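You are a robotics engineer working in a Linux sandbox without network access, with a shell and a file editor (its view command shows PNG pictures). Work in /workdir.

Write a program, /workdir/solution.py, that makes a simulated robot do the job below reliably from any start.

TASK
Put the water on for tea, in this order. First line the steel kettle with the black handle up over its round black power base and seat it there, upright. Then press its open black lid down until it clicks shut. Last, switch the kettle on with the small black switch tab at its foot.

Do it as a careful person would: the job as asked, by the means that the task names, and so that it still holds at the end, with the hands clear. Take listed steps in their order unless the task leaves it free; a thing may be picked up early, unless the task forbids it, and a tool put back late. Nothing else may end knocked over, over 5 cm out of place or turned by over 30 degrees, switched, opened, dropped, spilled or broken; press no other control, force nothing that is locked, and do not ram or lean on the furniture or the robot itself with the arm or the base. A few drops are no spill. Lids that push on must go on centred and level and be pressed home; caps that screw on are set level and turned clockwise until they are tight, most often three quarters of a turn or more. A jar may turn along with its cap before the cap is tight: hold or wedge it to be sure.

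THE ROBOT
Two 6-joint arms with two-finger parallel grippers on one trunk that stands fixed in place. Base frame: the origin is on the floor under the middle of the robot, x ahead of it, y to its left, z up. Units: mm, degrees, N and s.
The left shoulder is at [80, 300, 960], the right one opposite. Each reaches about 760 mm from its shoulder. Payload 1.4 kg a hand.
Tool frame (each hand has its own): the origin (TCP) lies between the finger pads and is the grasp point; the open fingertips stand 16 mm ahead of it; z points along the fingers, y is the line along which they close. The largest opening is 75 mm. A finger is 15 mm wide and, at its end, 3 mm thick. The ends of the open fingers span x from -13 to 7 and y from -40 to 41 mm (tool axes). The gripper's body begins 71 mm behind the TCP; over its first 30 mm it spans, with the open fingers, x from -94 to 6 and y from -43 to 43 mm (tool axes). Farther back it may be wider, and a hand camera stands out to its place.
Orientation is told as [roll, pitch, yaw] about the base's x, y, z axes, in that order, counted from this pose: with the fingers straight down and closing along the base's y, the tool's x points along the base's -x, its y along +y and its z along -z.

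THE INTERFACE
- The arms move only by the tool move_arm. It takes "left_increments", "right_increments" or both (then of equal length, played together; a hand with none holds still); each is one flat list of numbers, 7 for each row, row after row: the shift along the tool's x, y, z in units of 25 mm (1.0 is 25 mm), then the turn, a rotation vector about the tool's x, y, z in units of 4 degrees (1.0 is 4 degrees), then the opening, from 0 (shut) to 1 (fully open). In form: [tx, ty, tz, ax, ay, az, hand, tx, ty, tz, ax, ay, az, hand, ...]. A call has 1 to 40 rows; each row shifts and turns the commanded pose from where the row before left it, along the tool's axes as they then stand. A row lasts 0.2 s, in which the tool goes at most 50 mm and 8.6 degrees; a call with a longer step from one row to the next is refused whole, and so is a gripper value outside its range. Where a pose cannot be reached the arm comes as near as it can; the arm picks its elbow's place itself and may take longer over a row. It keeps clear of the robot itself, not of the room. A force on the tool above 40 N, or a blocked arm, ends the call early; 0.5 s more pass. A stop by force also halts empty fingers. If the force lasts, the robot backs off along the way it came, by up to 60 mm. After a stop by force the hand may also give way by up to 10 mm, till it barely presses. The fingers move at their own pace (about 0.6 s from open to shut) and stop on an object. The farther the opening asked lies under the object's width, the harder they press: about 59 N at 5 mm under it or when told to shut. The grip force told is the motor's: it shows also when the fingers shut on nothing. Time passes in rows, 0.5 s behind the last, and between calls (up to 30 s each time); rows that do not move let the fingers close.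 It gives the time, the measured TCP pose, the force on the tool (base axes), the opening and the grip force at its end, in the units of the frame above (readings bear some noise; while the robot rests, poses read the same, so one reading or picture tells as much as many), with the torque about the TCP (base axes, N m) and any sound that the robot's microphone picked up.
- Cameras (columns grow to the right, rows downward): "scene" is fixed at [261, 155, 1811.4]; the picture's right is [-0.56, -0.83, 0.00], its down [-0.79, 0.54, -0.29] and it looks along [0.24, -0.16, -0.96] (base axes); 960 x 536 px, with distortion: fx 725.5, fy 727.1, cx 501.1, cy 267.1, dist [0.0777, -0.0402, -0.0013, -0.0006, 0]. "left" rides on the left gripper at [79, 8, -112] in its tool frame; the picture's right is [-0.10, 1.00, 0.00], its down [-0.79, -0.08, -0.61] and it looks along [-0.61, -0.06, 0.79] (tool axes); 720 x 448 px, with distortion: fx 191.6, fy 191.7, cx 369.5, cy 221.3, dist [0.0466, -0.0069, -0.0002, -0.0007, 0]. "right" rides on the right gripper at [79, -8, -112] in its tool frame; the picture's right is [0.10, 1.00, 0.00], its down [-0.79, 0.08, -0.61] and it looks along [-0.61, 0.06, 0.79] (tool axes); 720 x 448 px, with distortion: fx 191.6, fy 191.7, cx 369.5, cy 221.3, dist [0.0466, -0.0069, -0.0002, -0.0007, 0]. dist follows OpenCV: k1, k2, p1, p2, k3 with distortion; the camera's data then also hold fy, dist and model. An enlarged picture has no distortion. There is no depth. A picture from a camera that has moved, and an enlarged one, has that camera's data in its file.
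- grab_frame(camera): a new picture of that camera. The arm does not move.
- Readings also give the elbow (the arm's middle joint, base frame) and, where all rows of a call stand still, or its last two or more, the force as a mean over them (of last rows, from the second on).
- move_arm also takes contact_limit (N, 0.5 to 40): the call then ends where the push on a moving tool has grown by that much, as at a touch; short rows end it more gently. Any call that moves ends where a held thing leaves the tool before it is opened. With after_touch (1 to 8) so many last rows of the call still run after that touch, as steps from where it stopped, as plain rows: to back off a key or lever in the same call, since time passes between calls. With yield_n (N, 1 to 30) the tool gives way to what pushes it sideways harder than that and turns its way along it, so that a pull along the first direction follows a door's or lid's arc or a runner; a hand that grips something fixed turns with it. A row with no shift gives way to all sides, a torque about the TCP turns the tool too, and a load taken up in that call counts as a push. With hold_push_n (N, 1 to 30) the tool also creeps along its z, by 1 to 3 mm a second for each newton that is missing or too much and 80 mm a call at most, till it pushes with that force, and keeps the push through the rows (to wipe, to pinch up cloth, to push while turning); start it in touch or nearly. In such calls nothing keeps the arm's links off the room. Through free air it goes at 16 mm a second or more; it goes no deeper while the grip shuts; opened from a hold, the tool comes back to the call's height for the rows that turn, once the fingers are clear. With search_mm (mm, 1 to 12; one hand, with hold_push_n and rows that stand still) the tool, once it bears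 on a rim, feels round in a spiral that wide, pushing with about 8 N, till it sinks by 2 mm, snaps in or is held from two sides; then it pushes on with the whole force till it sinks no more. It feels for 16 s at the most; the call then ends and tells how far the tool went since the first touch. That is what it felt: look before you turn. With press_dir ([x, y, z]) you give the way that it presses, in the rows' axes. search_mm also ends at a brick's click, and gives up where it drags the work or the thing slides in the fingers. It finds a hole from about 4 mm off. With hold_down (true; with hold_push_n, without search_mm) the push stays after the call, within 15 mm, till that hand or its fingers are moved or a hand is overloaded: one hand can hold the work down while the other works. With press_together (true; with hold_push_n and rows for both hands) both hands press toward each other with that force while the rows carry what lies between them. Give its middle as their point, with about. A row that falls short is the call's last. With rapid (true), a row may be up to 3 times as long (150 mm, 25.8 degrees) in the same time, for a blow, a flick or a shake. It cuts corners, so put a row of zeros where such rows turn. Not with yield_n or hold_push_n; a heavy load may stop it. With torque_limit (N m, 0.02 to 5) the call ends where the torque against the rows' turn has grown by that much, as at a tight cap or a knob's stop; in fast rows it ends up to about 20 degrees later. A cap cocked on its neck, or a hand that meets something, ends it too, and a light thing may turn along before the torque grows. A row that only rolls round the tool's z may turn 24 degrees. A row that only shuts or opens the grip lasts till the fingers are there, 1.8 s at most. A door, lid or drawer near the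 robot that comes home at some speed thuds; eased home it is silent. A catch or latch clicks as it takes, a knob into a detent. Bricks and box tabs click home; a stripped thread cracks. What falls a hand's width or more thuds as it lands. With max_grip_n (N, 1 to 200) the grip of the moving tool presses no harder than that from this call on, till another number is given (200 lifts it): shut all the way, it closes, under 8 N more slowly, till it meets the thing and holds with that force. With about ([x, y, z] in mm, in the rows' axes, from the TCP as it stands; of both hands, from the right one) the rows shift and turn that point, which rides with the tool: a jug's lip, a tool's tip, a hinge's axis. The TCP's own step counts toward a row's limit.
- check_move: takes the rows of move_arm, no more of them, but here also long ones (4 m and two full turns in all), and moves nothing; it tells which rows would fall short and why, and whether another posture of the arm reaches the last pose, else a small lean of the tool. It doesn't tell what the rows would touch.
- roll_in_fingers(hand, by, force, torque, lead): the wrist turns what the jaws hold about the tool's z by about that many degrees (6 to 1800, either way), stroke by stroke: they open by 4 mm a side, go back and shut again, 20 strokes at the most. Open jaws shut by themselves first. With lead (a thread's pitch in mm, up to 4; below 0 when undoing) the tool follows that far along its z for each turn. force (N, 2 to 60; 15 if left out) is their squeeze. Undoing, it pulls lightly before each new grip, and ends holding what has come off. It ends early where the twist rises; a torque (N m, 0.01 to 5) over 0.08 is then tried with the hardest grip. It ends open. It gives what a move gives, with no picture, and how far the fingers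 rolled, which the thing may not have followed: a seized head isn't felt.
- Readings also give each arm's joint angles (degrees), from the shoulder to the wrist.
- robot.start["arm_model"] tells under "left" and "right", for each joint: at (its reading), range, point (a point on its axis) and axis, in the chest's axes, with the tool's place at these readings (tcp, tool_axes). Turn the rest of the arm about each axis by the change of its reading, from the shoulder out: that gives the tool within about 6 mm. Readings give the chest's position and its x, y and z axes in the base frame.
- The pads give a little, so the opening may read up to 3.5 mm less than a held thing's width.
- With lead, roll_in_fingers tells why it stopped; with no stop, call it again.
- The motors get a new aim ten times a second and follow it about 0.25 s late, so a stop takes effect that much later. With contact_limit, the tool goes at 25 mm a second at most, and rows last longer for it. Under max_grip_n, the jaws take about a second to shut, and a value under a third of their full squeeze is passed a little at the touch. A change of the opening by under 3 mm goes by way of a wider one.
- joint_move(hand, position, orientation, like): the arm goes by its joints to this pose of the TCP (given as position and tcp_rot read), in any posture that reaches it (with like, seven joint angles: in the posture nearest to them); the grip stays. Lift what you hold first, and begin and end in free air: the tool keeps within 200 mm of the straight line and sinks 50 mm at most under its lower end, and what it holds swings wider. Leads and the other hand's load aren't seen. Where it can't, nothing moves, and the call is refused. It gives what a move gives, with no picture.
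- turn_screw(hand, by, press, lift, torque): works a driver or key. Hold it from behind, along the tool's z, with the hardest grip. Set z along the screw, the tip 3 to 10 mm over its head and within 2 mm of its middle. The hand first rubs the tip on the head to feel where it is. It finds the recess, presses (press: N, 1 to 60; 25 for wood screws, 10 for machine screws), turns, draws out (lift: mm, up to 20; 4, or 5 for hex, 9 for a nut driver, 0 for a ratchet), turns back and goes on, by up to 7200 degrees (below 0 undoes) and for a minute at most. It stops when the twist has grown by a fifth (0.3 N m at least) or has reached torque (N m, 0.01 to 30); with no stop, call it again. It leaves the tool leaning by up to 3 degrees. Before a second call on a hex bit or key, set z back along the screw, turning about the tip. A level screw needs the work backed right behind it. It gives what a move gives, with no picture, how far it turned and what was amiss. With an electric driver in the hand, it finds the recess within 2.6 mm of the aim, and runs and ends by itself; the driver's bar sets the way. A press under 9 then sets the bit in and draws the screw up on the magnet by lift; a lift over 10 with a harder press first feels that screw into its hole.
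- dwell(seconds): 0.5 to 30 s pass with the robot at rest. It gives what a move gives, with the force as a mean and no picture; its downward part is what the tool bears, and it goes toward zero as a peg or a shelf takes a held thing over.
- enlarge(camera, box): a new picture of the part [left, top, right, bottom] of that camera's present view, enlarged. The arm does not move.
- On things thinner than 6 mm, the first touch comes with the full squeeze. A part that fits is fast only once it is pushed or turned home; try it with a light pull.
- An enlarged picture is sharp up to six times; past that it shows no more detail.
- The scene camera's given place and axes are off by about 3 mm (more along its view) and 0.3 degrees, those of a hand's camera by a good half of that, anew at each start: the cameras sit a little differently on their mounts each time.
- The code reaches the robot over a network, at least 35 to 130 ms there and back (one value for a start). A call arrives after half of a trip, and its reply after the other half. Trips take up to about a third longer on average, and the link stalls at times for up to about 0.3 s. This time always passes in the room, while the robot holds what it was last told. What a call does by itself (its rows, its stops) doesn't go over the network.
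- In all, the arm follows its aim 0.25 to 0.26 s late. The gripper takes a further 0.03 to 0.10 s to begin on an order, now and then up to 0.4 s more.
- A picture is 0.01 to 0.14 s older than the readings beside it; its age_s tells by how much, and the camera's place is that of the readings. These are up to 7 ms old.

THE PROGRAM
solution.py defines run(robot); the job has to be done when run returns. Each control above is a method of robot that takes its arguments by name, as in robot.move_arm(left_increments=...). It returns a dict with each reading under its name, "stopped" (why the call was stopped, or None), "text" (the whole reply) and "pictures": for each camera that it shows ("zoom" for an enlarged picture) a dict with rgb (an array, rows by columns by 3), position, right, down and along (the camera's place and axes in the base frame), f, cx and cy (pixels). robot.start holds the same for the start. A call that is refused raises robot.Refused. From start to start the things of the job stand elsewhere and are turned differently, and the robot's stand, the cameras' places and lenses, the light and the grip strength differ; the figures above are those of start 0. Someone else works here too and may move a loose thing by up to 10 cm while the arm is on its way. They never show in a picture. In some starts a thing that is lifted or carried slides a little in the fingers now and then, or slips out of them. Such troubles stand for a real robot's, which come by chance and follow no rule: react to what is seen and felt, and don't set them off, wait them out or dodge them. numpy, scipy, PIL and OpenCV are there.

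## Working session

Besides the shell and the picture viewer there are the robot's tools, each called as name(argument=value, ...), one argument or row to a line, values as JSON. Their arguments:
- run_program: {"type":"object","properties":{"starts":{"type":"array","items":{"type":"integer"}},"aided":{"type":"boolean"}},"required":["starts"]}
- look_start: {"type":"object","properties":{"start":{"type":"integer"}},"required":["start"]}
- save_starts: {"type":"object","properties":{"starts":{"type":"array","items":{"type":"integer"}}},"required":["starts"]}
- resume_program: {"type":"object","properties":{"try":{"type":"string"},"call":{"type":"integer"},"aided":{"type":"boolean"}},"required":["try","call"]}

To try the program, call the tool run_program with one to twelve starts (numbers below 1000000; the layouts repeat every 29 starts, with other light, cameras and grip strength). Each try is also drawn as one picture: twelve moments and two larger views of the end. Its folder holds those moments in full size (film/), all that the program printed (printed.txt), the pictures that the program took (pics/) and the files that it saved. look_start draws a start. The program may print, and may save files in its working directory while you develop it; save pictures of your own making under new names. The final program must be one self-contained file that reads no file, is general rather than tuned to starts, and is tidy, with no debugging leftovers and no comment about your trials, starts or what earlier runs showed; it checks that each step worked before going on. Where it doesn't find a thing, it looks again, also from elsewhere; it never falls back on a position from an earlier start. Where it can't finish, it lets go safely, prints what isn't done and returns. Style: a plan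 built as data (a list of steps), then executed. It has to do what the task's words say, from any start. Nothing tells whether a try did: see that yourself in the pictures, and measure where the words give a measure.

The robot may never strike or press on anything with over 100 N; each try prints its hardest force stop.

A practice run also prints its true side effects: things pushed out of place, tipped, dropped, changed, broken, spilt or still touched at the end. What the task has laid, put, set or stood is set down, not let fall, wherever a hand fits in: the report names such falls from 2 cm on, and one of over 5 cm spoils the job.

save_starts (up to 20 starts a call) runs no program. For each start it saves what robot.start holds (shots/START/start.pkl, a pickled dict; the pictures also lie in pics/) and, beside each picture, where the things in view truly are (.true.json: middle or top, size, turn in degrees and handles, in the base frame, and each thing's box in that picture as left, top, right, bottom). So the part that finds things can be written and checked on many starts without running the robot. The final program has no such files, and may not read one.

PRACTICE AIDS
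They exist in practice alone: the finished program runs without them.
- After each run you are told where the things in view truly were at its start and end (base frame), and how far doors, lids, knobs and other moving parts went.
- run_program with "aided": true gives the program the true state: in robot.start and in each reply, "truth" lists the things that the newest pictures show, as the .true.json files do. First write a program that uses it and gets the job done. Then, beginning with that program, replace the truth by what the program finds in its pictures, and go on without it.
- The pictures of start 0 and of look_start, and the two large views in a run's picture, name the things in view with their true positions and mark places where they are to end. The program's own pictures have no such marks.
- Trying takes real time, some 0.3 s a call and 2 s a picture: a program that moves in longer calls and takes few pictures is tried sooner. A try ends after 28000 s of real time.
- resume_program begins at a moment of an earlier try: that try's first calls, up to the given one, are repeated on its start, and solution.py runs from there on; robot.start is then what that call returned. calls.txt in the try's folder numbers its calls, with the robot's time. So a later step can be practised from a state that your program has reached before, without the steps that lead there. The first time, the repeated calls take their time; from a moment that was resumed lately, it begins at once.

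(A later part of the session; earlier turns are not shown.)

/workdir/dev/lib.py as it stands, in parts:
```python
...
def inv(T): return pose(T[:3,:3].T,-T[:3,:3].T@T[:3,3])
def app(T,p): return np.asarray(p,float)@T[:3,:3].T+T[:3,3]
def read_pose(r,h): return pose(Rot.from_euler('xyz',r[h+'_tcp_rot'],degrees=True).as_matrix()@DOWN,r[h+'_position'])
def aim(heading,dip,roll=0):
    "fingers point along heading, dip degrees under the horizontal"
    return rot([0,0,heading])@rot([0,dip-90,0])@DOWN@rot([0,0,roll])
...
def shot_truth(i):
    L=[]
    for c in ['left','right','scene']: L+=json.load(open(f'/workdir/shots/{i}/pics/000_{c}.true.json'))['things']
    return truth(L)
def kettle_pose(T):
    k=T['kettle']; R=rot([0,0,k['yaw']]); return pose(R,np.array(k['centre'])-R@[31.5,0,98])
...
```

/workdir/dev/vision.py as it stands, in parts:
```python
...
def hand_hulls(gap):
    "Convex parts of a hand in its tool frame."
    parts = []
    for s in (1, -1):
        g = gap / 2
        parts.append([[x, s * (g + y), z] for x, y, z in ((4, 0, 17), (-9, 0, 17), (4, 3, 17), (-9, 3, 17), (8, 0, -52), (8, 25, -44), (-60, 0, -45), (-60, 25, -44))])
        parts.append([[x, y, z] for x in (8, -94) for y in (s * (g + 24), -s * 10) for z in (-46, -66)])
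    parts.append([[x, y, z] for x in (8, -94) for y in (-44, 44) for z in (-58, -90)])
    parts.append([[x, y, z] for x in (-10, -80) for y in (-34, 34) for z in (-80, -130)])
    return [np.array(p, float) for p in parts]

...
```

```bash
cd /workdir; python3 -c "
import pickle
st=pickle.load(open('/workdir/shots/1/start.pkl','rb')); m=st['arm_model']['left']; print(m['range'],m['slides']); print({k:(v if k!='rgb' else v.shape) for k,v in st['pictures']['scene'].items()})"
cat > dev/p1.py <<'E'
"""Put the water on: seat the kettle on its base, press its lid shut, switch it on.

Lengths are in mm, angles in degrees, forces in N; poses are 4 x 4 matrices. Kettle and base
are found by fitting their outlines to the pictures. The left arm does all the work, guided
by its own camera wherever it is close to something.
"""
from collections import namedtuple

import cv2
import numpy as np
from scipy.interpolate import splev, splprep
from scipy.spatial.transform import Rotation

X, Y, Z = np.eye(3)
FINGERS_DOWN = np.diag([-1., 1, -1])


class Trouble(Exception):
    """Something did not go as the step needs it."""


# ---------------------------------------------------------------------------- geometry

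def unit(v):
    return v / np.maximum(np.linalg.norm(v, axis=-1, keepdims=True), 1e-9)


def dot(a, b):
    return np.sum(a * b, -1)


def ring(angles):
    a = np.radians(angles)
    return np.stack([np.cos(a), np.sin(a), 0 * a], -1)


def heading(v):
    return np.degrees(np.arctan2(v[1], v[0]))


def turn(vector):
    T = np.eye(4)
    T[:3, :3] = cv2.Rodrigues(np.radians(vector))[0]
    return T


def shift(vector):
    T = np.eye(4)
    T[:3, 3] = vector
    return T


def inverse(T):
    return np.linalg.inv(T)


def apply(T, points):
    return np.asarray(points, float) @ T[:3, :3].T + T[:3, 3]


def difference(A, B):
    """The shift and the turn that lead from pose A to pose B, in their common frame."""
    spin = Rotation.from_matrix(B[:3, :3] @ A[:3, :3].T).as_rotvec(degrees=True)
    return np.r_[B[:3, 3] - A[:3, 3], spin]


def moved(T, change):
    return shift(T[:3, 3] + change[:3]) @ turn(change[3:]) @ shift(-T[:3, 3]) @ T


def apart(A, B):
    """Distance and angle between two poses."""
    return np.linalg.norm(difference(A, B).reshape(2, 3), axis=1)


def path(A, B, step, angle):
    """Poses that lead from A to B in equal steps of at most that length and angle."""
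    count = max(1, int(np.ceil(max(apart(A, B) / [step, angle]))))
    return [moved(A, difference(A, B) * (i + 1) / count) for i in range(count)]


def upright(position, yaw=0.):
    return shift(position) @ turn(yaw * Z)


def tilt(T):
    return np.degrees(np.arccos(min(T[2, 2], 1.)))


def pointing(towards, dip, roll):
    """A tool that points towards a heading, so far under the level, rolled about itself."""
    return turn(towards * Z) @ turn((dip + 90.) * Y) @ turn(roll * Z)


# ---------------------------------------------------------------------------- shapes
# The kettle's frame lies under the middle of its foot, with x towards the handle.

COUNTER_HEIGHT = 760.
BASE_RADIUS, BASE_HEIGHT, SEAT_HEIGHT = 89.5, 23., 16.5
KETTLE_WEIGHT, KETTLE_MIDDLE = 12.8, np.array([5., 0, 80])
BODY_HEIGHTS, BODY_RADII = (22, 80, 135, 190), (78.3, 73.4, 67.4, 61.7)
BAND_HEIGHT, MOUTH_HEIGHT, MOUTH_RADIUS, SPOUT_LENGTH = 16.3, 195.7, 55.6, 20.
GAUGE_SIDES = (-112., -92.)
HANDLE_KNOTS = ((60, 178.6), (85, 180.7), (107.2, 177.8), (119.5, 160), (123.6, 120),
                (126, 80), (120.3, 54.6), (100, 42.7), (76, 36.2))
HANDLE_RADIUS = 11.1
HINGE, LID_OPEN, LID_MIDDLE, LID_RADIUS, LID_LENGTH = np.array([61.6, 0, 199]), 82., 62.4, 58.2, 105.
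KNOB = np.array([77., 0, 24])
TAB = turn(-60. * Z) @ shift([112., 0, 26])
TAB_SIZE = np.array([28., 25, 5])
FINGERTIP = 16 * Z


def body_radius(height):
    return np.interp(height, BODY_HEIGHTS, BODY_RADII)


def handle_line(count):
    """Points and tangents along the middle of the handle."""
    curve = splprep(np.transpose(HANDLE_KNOTS), s=0)[0]
    along = np.linspace(0, 1, count)
    (x, z), (dx, dz) = splev(along, curve), splev(along, curve, der=1)
    return np.stack([x, 0 * x, z], -1), unit(np.stack([dx, 0 * x, dz], -1))


HANDLE, HANDLE_TANGENTS = handle_line(40)


def lid_frame(angle):
    """At the hinge; x runs along the lid and z out of its top."""
    return shift(HINGE) @ turn(angle * Y) @ turn(180. * Z)


def box(low, high):
    return np.stack(np.meshgrid(*zip(low, high)), -1).reshape(-1, 3).astype(float)


def rod(start, end, radius):
    return np.vstack([box(p - radius, p + radius) for p in (start, end)])


def kettle_parts(lid):
    """Convex parts of the kettle."""
    around = ring(np.arange(0, 360, 15))
    return [np.vstack([around * BODY_RADII[0], around * BODY_RADII[-1] + MOUTH_HEIGHT * Z]),
            apply(lid_frame(lid), around * LID_RADIUS + LID_MIDDLE * X),
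            apply(TAB, box([-35, -13, -6], [14, 13, 0])),
            *(rod(a, b, HANDLE_RADIUS) for a, b in zip(HANDLE[::3], HANDLE[3::3]))]


def hand_parts(gap):
    """Convex parts of a hand in its tool frame."""
    finger = np.array([(4, 0, 17), (-9, 0, 17), (4, 3, 17), (-9, 3, 17), (8, 0, -52),
                       (8, 25, -44), (-60, 0, -45), (-60, 25, -44)]) + gap / 2 * Y
    slide = box([-94, -10, -66], [8, gap / 2 + 24, -46])
    return [finger, finger * [1, -1, 1], slide, slide * [1, -1, 1],
            box([-94, -44, -90], [8, 44, -58]), box([-80, -34, -130], [-10, 34, -80])]


CAMERA_STALK = rod(np.array([-10., 0, -120]), np.array([84., 0, -112]), 14)


def edges(points, along, outward, dark, keep=True):
    """Rows of an outline: a point, the edge's direction, its outer side, whether it is dark inside."""
    rows = np.hstack(np.broadcast_arrays(points, along, outward) + (np.full((len(points), 1), float(dark)),)
                     if isinstance(np.broadcast_arrays(points), tuple) else [])
    return rows[np.broadcast_to(keep, len(rows))]


def body_edges(eye):
    heights = np.linspace(26, 176, 16)
    radii, slope = body_radius(heights), -.1
    cosine = (radii + slope * (eye[2] - heights)) / np.hypot(*eye[:2])
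    rows = []
    for side in (1, -1):
        out = ring(heading(eye) + side * np.degrees(np.arccos(np.clip(cosine, -1, 1))))
        plain = (abs(cosine) < .85) & ((heights < 150) | (out[:, 0] > -.8))
        rows.append(edges(out * radii[:, None] + np.outer(heights, Z), Z + slope * out, out, False, plain))

    angles = np.arange(2.5, 360, 5)
    out = ring(angles)
    band = out * BODY_RADII[0] + BAND_HEIGHT * Z
    sight = unit(eye - band)
    facing = dot(sight, out - slope * Z)
    rows.append(edges(band, ring(angles + 90), out * sight[:, 2:] - np.outer(facing, Z), False, facing > .04))

    spout = SPOUT_LENGTH * np.exp(-((angles - 180) / 17.3) ** 2)
    mouth = out * (MOUTH_RADIUS + spout)[:, None] + MOUTH_HEIGHT * Z
    along = unit(np.roll(mouth, -1, 0) - np.roll(mouth, 1, 0))
    rows.append(edges(mouth, along, np.cross(along, Z), True, unit(eye - MOUTH_HEIGHT * Z)[2] > .6))

    heights = np.linspace(40, 130, 8)
    for angle, side in zip(GAUGE_SIDES, (-90, 90)):
        out = ring(angle)
        gauge = np.outer(body_radius(heights), out) + np.outer(heights, Z)
        rows.append(edges(gauge, Z + slope * out, ring(angle + side), True, dot(unit(eye - gauge), out - slope * Z) > .25))
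    return np.vstack(rows)


def handle_and_tab_edges(eye):
    sight = unit(eye - HANDLE)
    across = unit(np.cross(HANDLE_TANGENTS, sight))
    rows = []
    for out in (across, -across):
        points = HANDLE + HANDLE_RADIUS * out
        free = np.hypot(points[:, 0], points[:, 1]) > body_radius(points[:, 2]) + 4
        rows.append(edges(points, HANDLE_TANGENTS, out, True, free & (abs(dot(HANDLE_TANGENTS, sight)) < .96)))
    for out, along in ((X, Y), (Y, X), (-Y, X)):
        points = (out + np.outer(np.linspace(-.65, .65, 4), along)) * TAB_SIZE / 2
        if dot(apply(inverse(TAB), eye) - points[0], out) > 0:
            points -= TAB_SIZE * Z
        rows.append(edges(apply(TAB, points), TAB[:3, :3] @ along, TAB[:3, :3] @ out, True))
    return np.vstack(rows)


def lid_edges(eye, angle):
    lid = lid_frame(angle)
    eye = apply(inverse(lid), eye)
    angles = np.arange(0, 360, 10)
    out = ring(angles)
    points = out * LID_RADIUS + LID_MIDDLE * X
    sight = unit(eye - points)
    points[:, 2] = np.where((dot(sight, out) > 0) == (eye[2] > 0), -1.6, 2.)
    rim = edges(points, ring(angles + 90), out, True,
                (points[:, 0] > 6) & (points[:, 0] < LID_LENGTH - 3) & (abs(sight[:, 2]) > .4))
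    points = np.outer(np.linspace(-24, 24, 6), Y) + [LID_LENGTH, 0, 2]
    rows = np.vstack([rim, edges(points, Y, X, True, unit(eye - points)[:, 2] > .4)])
    return np.hstack([apply(lid, rows[:, :3]), rows[:, 3:6] @ lid[:3, :3].T, rows[:, 6:9] @ lid[:3, :3].T, rows[:, 9:]])


def behind_body(points, eye, lid):
    """Which of the points the kettle's body hides from the eye, or its lid if an angle is given."""
    ray = points[:, None] + unit(eye - points)[:, None] * np.arange(8, 260, 9)[:, None]
    hit = (np.hypot(ray[..., 0], ray[..., 1]) < body_radius(ray[..., 2]) - 1.5) & (abs(ray[..., 2] - 96.5) < 96.5)
    if lid is not None:
        ray = apply(inverse(lid_frame(lid)), ray)
        hit |= (np.hypot(ray[..., 0] - LID_MIDDLE, ray[..., 1]) < LID_RADIUS + 4) & (abs(ray[..., 2] - 3.5) < 12.5)
    return hit.any(1)


def behind_balls(points, eye, centres, radius, nearest):
    offsets = centres - points[:, None]
    depth = dot(offsets, unit(eye - points)[:, None])
    return ((depth > nearest) & (dot(offsets, offsets) - depth ** 2 < radius ** 2)).any(1)


def kettle_outline(eye, lid):
    """The edges that show from an eye given in the kettle's frame."""
    body, fittings, cover = body_edges(eye), handle_and_tab_edges(eye), lid_edges(eye, lid)
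    balls = np.vstack([HANDLE, apply(TAB, np.outer([-28, -14, 0], X) - 4 * Z)])
    return np.vstack([
        body[~behind_body(body[:, :3], eye, lid) & ~behind_balls(body[:, :3], eye, balls, 16, -5)],
        fittings[~behind_body(fittings[:, :3], eye, lid) & ~behind_balls(fittings[:, :3], eye, HANDLE, 10, 6)],
        cover[~behind_body(cover[:, :3], eye, None) & ~behind_balls(cover[:, :3], eye, balls, 16, -5)]])


def base_outline(eye):
    """The base's lower edge on the near side and its upper edge on the far side."""
    angles = np.arange(0, 360, 4)
    out = ring(angles)
    far = dot(eye - BASE_RADIUS * out, out) < 0
    return edges(BASE_RADIUS * out + np.outer(far * BASE_HEIGHT, Z), ring(angles + 90), out, True)


# ---------------------------------------------------------------------------- pictures

Fit = namedtuple('Fit', 'pose count share')


class View:
    """A picture with its camera, and a mask of what hides things in it."""

    def __init__(self, picture):
        u, _, v = np.linalg.svd(np.transpose([picture['right'], picture['down'], picture['along']]))
        self.axes, self.eye = u @ v, np.array(picture['position'], float)
        self.focal = np.array([picture['f'], picture.get('fy', picture['f'])])
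        self.centre = np.array([picture['cx'], picture['cy']])
        self.distortion = picture.get('dist', np.zeros(5))
        self.rgb = np.asarray(picture['rgb'], np.float32)
        self.light, self.pale = (cv2.GaussianBlur(layer, (0, 0), .8) for layer in (self.rgb.max(2), self.rgb.min(2)))
        self.free = np.zeros(self.light.shape, np.uint8)
        self.free[3:-3, 3:-3] = 1

    def pixels(self, points):
        p = (points - self.eye) @ self.axes
        depth = np.maximum(p[..., 2], 1.)
        x, y = p[..., 0] / depth, p[..., 1] / depth
        k1, k2, p1, p2, k3 = self.distortion
        r = np.minimum(x * x + y * y, 6.)
        gain = 1 + r * (k1 + r * (k2 + r * k3))
        bent = [x * gain + 2 * p1 * x * y + p2 * (r + 2 * x * x), y * gain + p1 * (r + 2 * y * y) + 2 * p2 * x * y]
        return np.stack(bent, -1) * self.focal + self.centre

    def scale(self, point):
        """Pixels to a mm at that point."""
        return self.focal[0] / max((point - self.eye) @ self.axes[:, 2], 50.)

    def hide(self, parts, margin):
        """Masks convex parts, widened by a margin in mm."""
        for points in parts:
            hull = cv2.convexHull(np.clip(self.pixels(points), -3000, 3000).astype(np.int32))
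            cv2.fillConvexPoly(self.free, hull, 0)
            cv2.polylines(self.free, [hull], True, 0, 1 + int(2 * margin * self.scale(points.mean(0))))

    @staticmethod
    def sample(layer, pixels):
        return cv2.remap(layer, pixels.astype(np.float32), None, cv2.INTER_LINEAR)

    def shade(self, pixels, dark):
        """Brightness for edges of dark things, and paleness for those of the steel."""
        return np.where(dark, self.sample(self.light, pixels), self.sample(self.pale, pixels))

    def scores(self, outline, pose, offsets, width):
        """How well the outline's contrasts show, with the thing shifted by each of the offsets."""
        rows = outline(apply(inverse(pose), self.eye))
        points, dark = apply(pose, rows[:, :3]), rows[:, 9] > 0
        across = unit(np.cross(rows[:, 3:6] @ pose[:3, :3].T, self.eye - points))
        across *= width * np.sign(dot(across, rows[:, 6:9] @ pose[:3, :3].T))[:, None]
        inner, outer = (self.pixels(p + offsets[:, None]) for p in (points - across, points + across))
        shown = self.sample(self.free, inner) * self.sample(self.free, outer)
        inner, outer = self.shade(inner, dark), self.shade(outer, dark)
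        contrast = np.where(dark, outer - inner, inner - outer) / (inner + outer + 30)
        return np.mean(np.clip(contrast, -.2, .35) * shown, 1)

    def best_edges(self, pixels, normals, dark, reach):
        """For each point, the offset along its normal to the likeliest edge, and that edge's contrast."""
        steps = np.arange(-reach - 2, reach + 2.1, .5)
        profile = self.shade(pixels[:, None] + normals[:, None] * steps[:, None], dark[:, None])
        rise = (profile[:, 6:] - profile[:, :-6]) * np.where(dark, 1, -1)[:, None]
        contrast, steps = rise / ((profile[:, 6:] + profile[:, :-6]) / 2 + 25), steps[3:-3]
        peak = (rise[:, 1:-1] >= rise[:, 2:]) & (rise[:, 1:-1] > rise[:, :-2])
        merit = peak * np.clip(contrast[:, 1:-1], 0, .6) * np.exp(-.5 * (steps[1:-1] / (.8 * reach)) ** 2)
        row, best = np.arange(len(pixels)), merit.argmax(1) + 1
        before, at, after = (rise[row, best + i] for i in (-1, 0, 1))
        offsets = steps[best] + .25 * np.clip((before - after) / np.minimum(before - 2 * at + after, -1e-6), -1, 1)
        shown = self.sample(self.free, (pixels + normals * offsets[:, None])[None])[0]
        return offsets, contrast[row, best] * (merit.max(1) > 0) * shown

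    def fit(self, outline, pose, prior, spread, reaches=(10, 8, 6, 4, 3, 3)):
        """Draws the outline onto the picture's edges; spread tells how far to trust the prior pose."""
        trust = np.asarray(spread, float) ** -2
        for reach in reaches:
            rows = outline(apply(inverse(pose), self.eye))
            rows = rows[self.sample(self.free, self.pixels(apply(pose, rows[:, :3]))[None])[0] > 0]
            if len(rows) < 8:
                return Fit(pose, 0, 0.)
            points = apply(pose, rows[:, :3])
            pixels = self.pixels(points)
            along, outward = (self.pixels(points + rows[:, i:i + 3] @ pose[:3, :3].T) - pixels for i in (3, 6))
            normals = unit(along[:, ::-1] * [1, -1])
            normals *= np.where(dot(normals, outward) < 0, -1, 1)[:, None]
            offsets, contrast = self.best_edges(pixels, normals, rows[:, 9] > 0, reach)

            motions = [X, Y, Z] + [np.cross(np.radians(axis), points - pose[:3, 3]) for axis in (X, Y, Z)]
            slopes = np.stack([dot(self.pixels(points + .1 * m) - pixels, normals) / .1 for m in motions], 1)
            worth = np.clip((contrast - .08) / .3, 0, 1) / max(reach / 3, 1) ** 2
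            change = np.zeros(6)
            for width in np.maximum(reach / np.array([1, 2, 4, 4]), .8):
                weights = worth / (1 + ((offsets - slopes @ change) / width) ** 2) ** 2
                change = np.linalg.solve(slopes.T @ (slopes * weights[:, None]) + np.diag(trust),
                                         slopes.T @ (weights * offsets) + trust * difference(pose, prior))
            pose = moved(pose, change)
        matched = (contrast > .12) & (abs(offsets - slopes @ change) < 1.5)
        return Fit(pose, int(matched.sum()), matched.mean())

    def search(self, outline, poses, offsets, width, spread, tries):
        """Fits the outline from the most promising of the poses, each shifted by all the offsets."""
        starts = []
        for pose in poses:
            scores = self.scores(outline, pose, offsets, width)
            starts.append((scores.max(), shift(offsets[scores.argmax()]) @ pose))
        starts.sort(key=lambda start: -start[0])
        fits = [self.fit(outline, pose, pose, spread) for _, pose in starts[:tries]]
        return max(fits, key=lambda fit: fit.count * fit.share)


def lattice(extent, step):
    """Offsets that fill a box of these half sizes."""
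    axes = [step * np.arange(-(e // step), e // step + 1) for e in extent]
    return np.stack(np.meshgrid(*axes), -1).reshape(-1, 3).astype(float)
E
python3 - <<'E'
import re
s=open('/workdir/dev/p1.py').read()
old=s[s.index("    rows = np.hstack(np.broadcast_arrays(points, along, outward) + "):s.index("    return rows[np.broadcast_to(keep")]
s=s.replace(old,"    rows = np.column_stack([*np.broadcast_arrays(points, along, outward), np.full(len(points), dark)])\n")
open('/workdir/dev/p1.py','w').write(s)
E
cat > dev/t2.py <<'E'
import sys,time; sys.path.insert(0,'/workdir/dev')
import lib,pickle
from p1 import *
np.set_printoptions(precision=1,suppress=True,linewidth=160)
print(np.abs(pointing(33,20,-70)[:3,:3]-lib.aim(33,20,-70)).max())
for i in range(20):
    st=pickle.load(open(f'/workdir/shots/{i}/start.pkl','rb')); T=lib.shot_truth(i); K=lib.kettle_pose(T)
    v=View(st['pictures']['scene']); t=time.time()
    tiles=lattice([220,330,0],110)+[600,50,760]
    f=v.search(lambda e:kettle_outline(e,82),[upright(c,y) for c in tiles for y in range(0,360,12)],lattice([50,50,0],10),6,[30,30,8,3,3,15],8)
    t1=time.time()
    v.hide([apply(f.pose,p) for p in kettle_parts(82)],4)
    b=v.search(base_outline,[upright([c[0],c[1],f.pose[2,3]]) for c in tiles],lattice([56,56,0],7),6,[30,30,.1,.01,.01,.01],5)
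    print(i,difference(K,f.pose),f.count,round(f.share,2),'| base',b.pose[:2,3]-T['kettle base']['centre'][:2],b.count,round(b.share,2),round(t1-t,1),round(time.time()-t1,1))
E
python3 dev/t2.py
```

```text
[[-148.0, 173.0], [-88.0, 118.0], [0.0, 0.0], [2.0, 175.0], [-88.0, 88.0], [2.0, 178.0], [-118.0, 118.0]] [False, False, False, False, False, False, False]
{'position': array([ 313.8,   52.1, 1857. ]), 'right': array([-0.678 , -0.7351,  0.    ]), 'down': array([-0.723 ,  0.6668, -0.1808]), 'along': array([ 0.1329, -0.1226, -0.9835]), 'f': 725.5, 'cx': 501.1, 'cy': 267.1, 'fy': 727.1, 'dist': array([ 0.0777, -0.0402, -0.0013, -0.0006,  0.    ]), 'model': 'radial', 'age_s': 0.091, 'rgb': (536, 960, 3)}
2.220446049250313e-16
0 [-0.1  1.9  3.3  0.  -0.1 -0. ] 189 1.0 | base [-1.6 -9.8] 36 0.4 10.1 0.4
1 [-2.3 -0.1  0.   0.1  0.1 -0.1] 142 0.98 | base [-3.2 -1.3] 47 0.52 9.6 0.3
2 [-8.6  0.3 -1.4  0.1  0.2 -0. ] 178 0.99 | base [-13.6 -10.2] 33 0.37 9.6 0.3
3 [-1.7  1.9  0.1 -0.1 -0.1 -0.6] 186 1.0 | base [-0.3  4.2] 53 0.59 9.4 0.3
4 [ 4.3 -3.7  3.4 -0.2 -0.3  0.1] 188 0.99 | base [ 4.9 -1.1] 66 0.73 9.1 0.3
5 [ 0.4 -6.5  0.5 -0.1 -0.1 -0.1] 169 0.99 | base [ 2.8 -4.6] 64 0.71 9.7 0.3
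6 [ 8.6  4.2 -4.1  0.4 -0.6  0.2] 125 0.97 | base [8.1 6.2] 65 0.72 9.3 0.3
7 [-5.5  0.4  3.7 -0.2  0.2  0.6] 126 1.0 | base [-6.7  3.7] 80 0.89 10.2 0.3
8 [ 9.8  5.6  1.1  0.4 -0.5  0. ] 125 0.99 | base [12.6  8.4] 70 0.78 10.2 0.3
9 [-4.8 -0.8 -3.   0.4 -0.1 -0.1] 126 1.0 | base [-1.3  3.3] 75 0.83 10.0 0.3
10 [ 1.9 -1.1  1.1  0.  -0.3  0.3] 120 0.97 | base [4.9 0.6] 59 0.66 9.3 0.3
11 [-5.7 -4.4  7.7  0.   0.3 -0.6] 128 0.98 | base [ -7.6 -17.7] 35 0.39 9.9 0.3
12 [ 3.4  2.7 -3.3  0.3 -0.3  0.3] 155 0.95 | base [3.1 6.3] 65 0.72 9.9 0.3
13 [ 1.2  8.3 -3.2  0.6 -0.2 -0.1] 189 1.0 | base [ 4.1 11.9] 69 0.77 9.8 0.3
14 [-5.4  6.4 -3.2  0.3 -0.1  0.2] 125 0.93 | base [-6.3  4.3] 48 0.53 10.1 0.3
15 [-0.3 -7.3 -4.7 -0.4 -0.2  0.2] 108 0.88 | base [ -2.2 -19.2] 40 0.44 9.9 0.4
16 [-3.6 13.9 -3.2  0.4 -0.1  0.1] 186 1.0 | base [-3.4 15. ] 52 0.58 11.1 0.3
17 [ 6.  -3.   1.5 -0.  -0.4 -0.4] 189 1.0 | base [ 6.3 -3.7] 61 0.68 10.1 0.4
18 [ 0.3 -1.3  1.4 -0.4 -0.1 -0.1] 134 0.97 | base [1.6 1.9] 82 0.91 8.9 0.3
19 [-1.1 -1.4 -0.9  0.2  0.   0.8] 126 0.98 | base [-1.4  0.6] 57 0.63 10.5 0.3
```

```bash
cd /workdir; cat > dev/t3.py <<'E'
import sys,time; sys.path.insert(0,'/workdir/dev')
import lib,pickle
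from p1 import *
np.set_printoptions(precision=1,suppress=True,linewidth=160)
ims=[]
for i in (0,2,11,15,16,18):
    st=pickle.load(open(f'/workdir/shots/{i}/start.pkl','rb')); T=lib.shot_truth(i); K=lib.kettle_pose(T)
    v=View(st['pictures']['scene'])
    f=v.search(lambda e:kettle_outline(e,82),[K],lattice([20,20,0],4),4,[30,30,8,3,3,15],1)
    c=np.array(T['kettle base']['centre']); c[2]=760; B=upright(c+difference(K,f.pose)[:3])
    p=v.pixels(B[:3,3]+10*Z); h=int(115*v.scale(B[:3,3])); x0,y0=int(p[0])-h,int(p[1])-h; s=420/(2*h)
    im=cv2.warpAffine((255*(v.rgb[:,:,::-1]/255)**.55).astype(np.uint8),np.array([[s,0,-x0*s],[0,s,-y0*s]]),(420,420),flags=cv2.INTER_CUBIC)
    for q in v.pixels(apply(B,base_outline(apply(inverse(B),v.eye))[::2,:3])): cv2.circle(im,tuple(np.rint((q-[x0,y0])*s).astype(int)),1,(0,0,255),-1)
    ims.append(im)
cv2.imwrite('/workdir/view/a.png',np.vstack([np.hstack(ims[:3]),np.hstack(ims[3:])]))
E
python3 dev/t3.py
```

```text
(no output)
```

View /workdir/view/a.png

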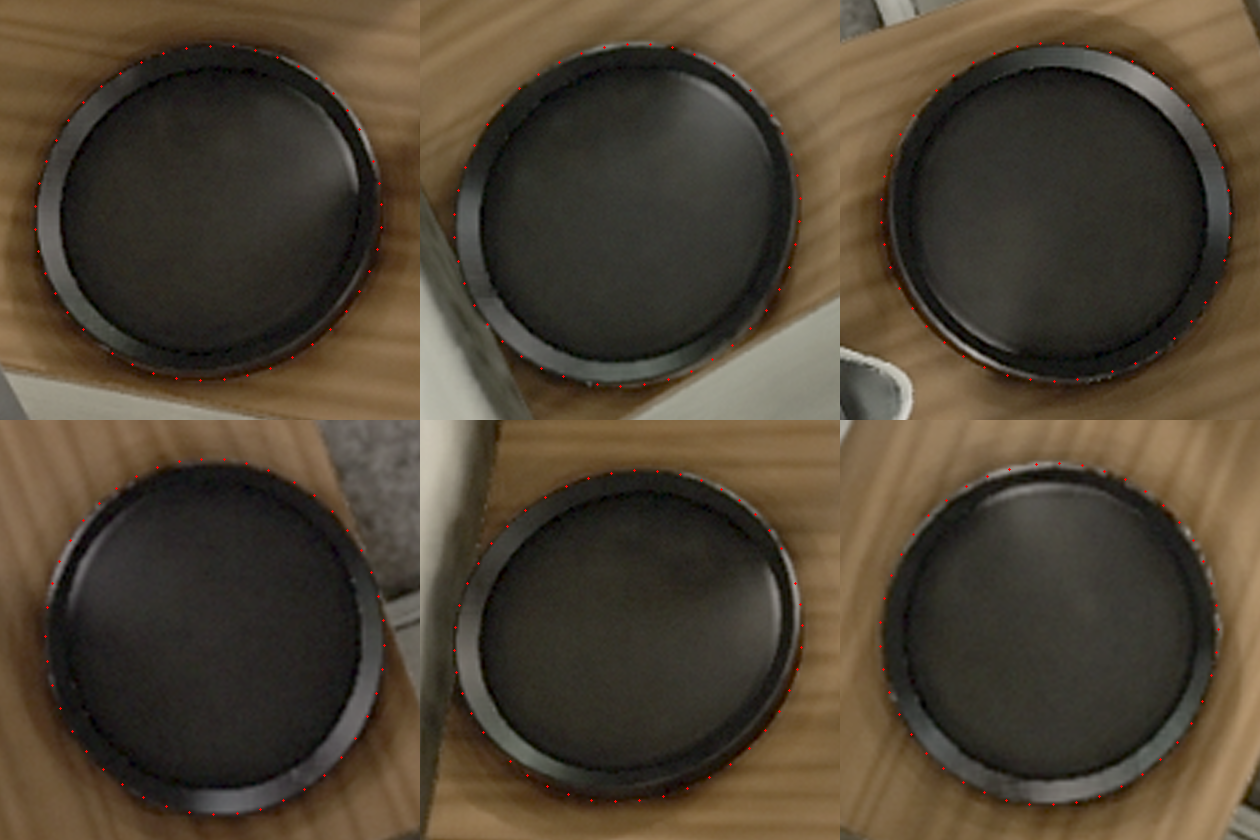

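```bash
cd /workdir; python3 - <<'E'
s=open('dev/p1.py').read()
def rep(a,b,n=1):
    global s
    assert s.count(a)>=1,a
    s=s.replace(a,b)
rep('''def edges(points, along, outward, dark, keep=True):
    """Rows of an outline: a point, the edge's direction, its outer side, whether it is dark inside."""
    rows = np.column_stack([*np.broadcast_arrays(points, along, outward), np.full(len(points), dark)])''',
'''STEEL, BLACK, GLOSSY = range(3)


def edges(points, along, outward, surface, keep=True):
    """Rows of an outline: a point, the edge's direction, its outer side, the surface inside."""
    rows = np.column_stack([*np.broadcast_arrays(points, along, outward), np.full(len(points), surface)])''')
rep("out, False, plain","out, STEEL, plain"); rep("Z), False, facing","Z), STEEL, facing")
rep("np.cross(along, Z), True,","np.cross(along, Z), BLACK,"); rep("ring(angle + side), True,","ring(angle + side), BLACK,")
rep("out, True, free","out, BLACK, free"); rep("@ out, True))","@ out, BLACK))"); rep("out, True,\n","out, BLACK,\n"); rep("Y, X, True,","Y, X, BLACK,")
rep("ring(angles + 90), out, True)","ring(angles + 90), out, GLOSSY)")
rep('''        self.light, self.pale = (cv2.GaussianBlur(layer, (0, 0), .8) for layer in (self.rgb.max(2), self.rgb.min(2)))
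        self.free = np.zeros(self.light.shape, np.uint8)''','''        low, high = self.rgb.min(2), self.rgb.max(2)
        self.layers = cv2.GaussianBlur(np.dstack([low, high, 1.4 * high - low]), (0, 0), .8)
        self.free = np.zeros(low.shape, np.uint8)''')
rep('''    def shade(self, pixels, dark):
        """Brightness for edges of dark things, and paleness for those of the steel."""
        return np.where(dark, self.sample(self.light, pixels), self.sample(self.pale, pixels))''',
'''    def shade(self, pixels, surface):
        """Steel is told by its paleness, black by its darkness, glossy black also by its lack of colour."""
        return np.choose(surface.astype(int), np.moveaxis(self.sample(self.layers, pixels), -1, 0))''')
rep("points, dark = apply(pose, rows[:, :3]), rows[:, 9] > 0","points, surface = apply(pose, rows[:, :3]), rows[:, 9]")
rep("self.shade(inner, dark), self.shade(outer, dark)","self.shade(inner, surface), self.shade(outer, surface)")
rep("np.where(dark, outer - inner, inner - outer)","np.where(surface == STEEL, inner - outer, outer - inner)")
rep("normals, dark, reach)","normals, surface, reach)"); rep("dark[:, None])","surface[:, None])")
rep("np.where(dark, 1, -1)[:, None]","np.where(surface == STEEL, -1, 1)[:, None]"); rep("rows[:, 9] > 0, reach","rows[:, 9], reach")
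open('dev/p1.py','w').write(s)
t=open('dev/t2.py').read()
t=t.replace("[upright(c,y) for c in tiles for y in range(0,360,12)],lattice([50,50,0],10),6,[30,30,8,3,3,15],8)","[K],lattice([50,50,0],10),6,[30,30,8,3,3,15],8)").replace("b.pose[:2,3]-T['kettle base']['centre'][:2]","b.pose[:2,3]-T['kettle base']['centre'][:2]-difference(K,f.pose)[:2]")
open('dev/t4.py','w').write(t)
E
python3 dev/t4.py | cut -d'|' -f2
```

```text
2.220446049250313e-16
 base [3.  0.3] 52 0.58 0.1 0.4
 base [-1.  -1.2] 56 0.62 0.0 0.4
 base [0.5 0.4] 66 0.73 0.0 0.4
 base [0.4 0.5] 53 0.59 0.1 0.4
 base [0.8 1.6] 61 0.68 0.1 0.4
 base [1.9 0.4] 62 0.69 0.0 0.3
 base [0.2 0.4] 62 0.69 0.0 0.4
 base [-1.7  2.4] 88 0.98 0.0 0.3
 base [2.3 2.6] 67 0.74 0.0 0.3
 base [0.7 0.6] 74 0.82 0.1 0.3
 base [ 1.4 -0.1] 66 0.73 0.0 0.3
 base [2.3 1.8] 62 0.69 0.0 0.3
 base [-0.3  2.9] 72 0.8 0.0 0.3
 base [2.1 2.9] 67 0.74 0.0 0.4
 base [1.  2.4] 69 0.77 0.0 0.3
 base [2.3 2.7] 72 0.8 0.0 0.3
 base [ 0.5 -0.3] 53 0.59 0.0 0.3
 base [ 0.4 -0.8] 64 0.71 0.0 0.3
 base [0.5 2.2] 87 0.97 0.0 0.3
 base [-0.9  0.5] 56 0.62 0.0 0.3
```

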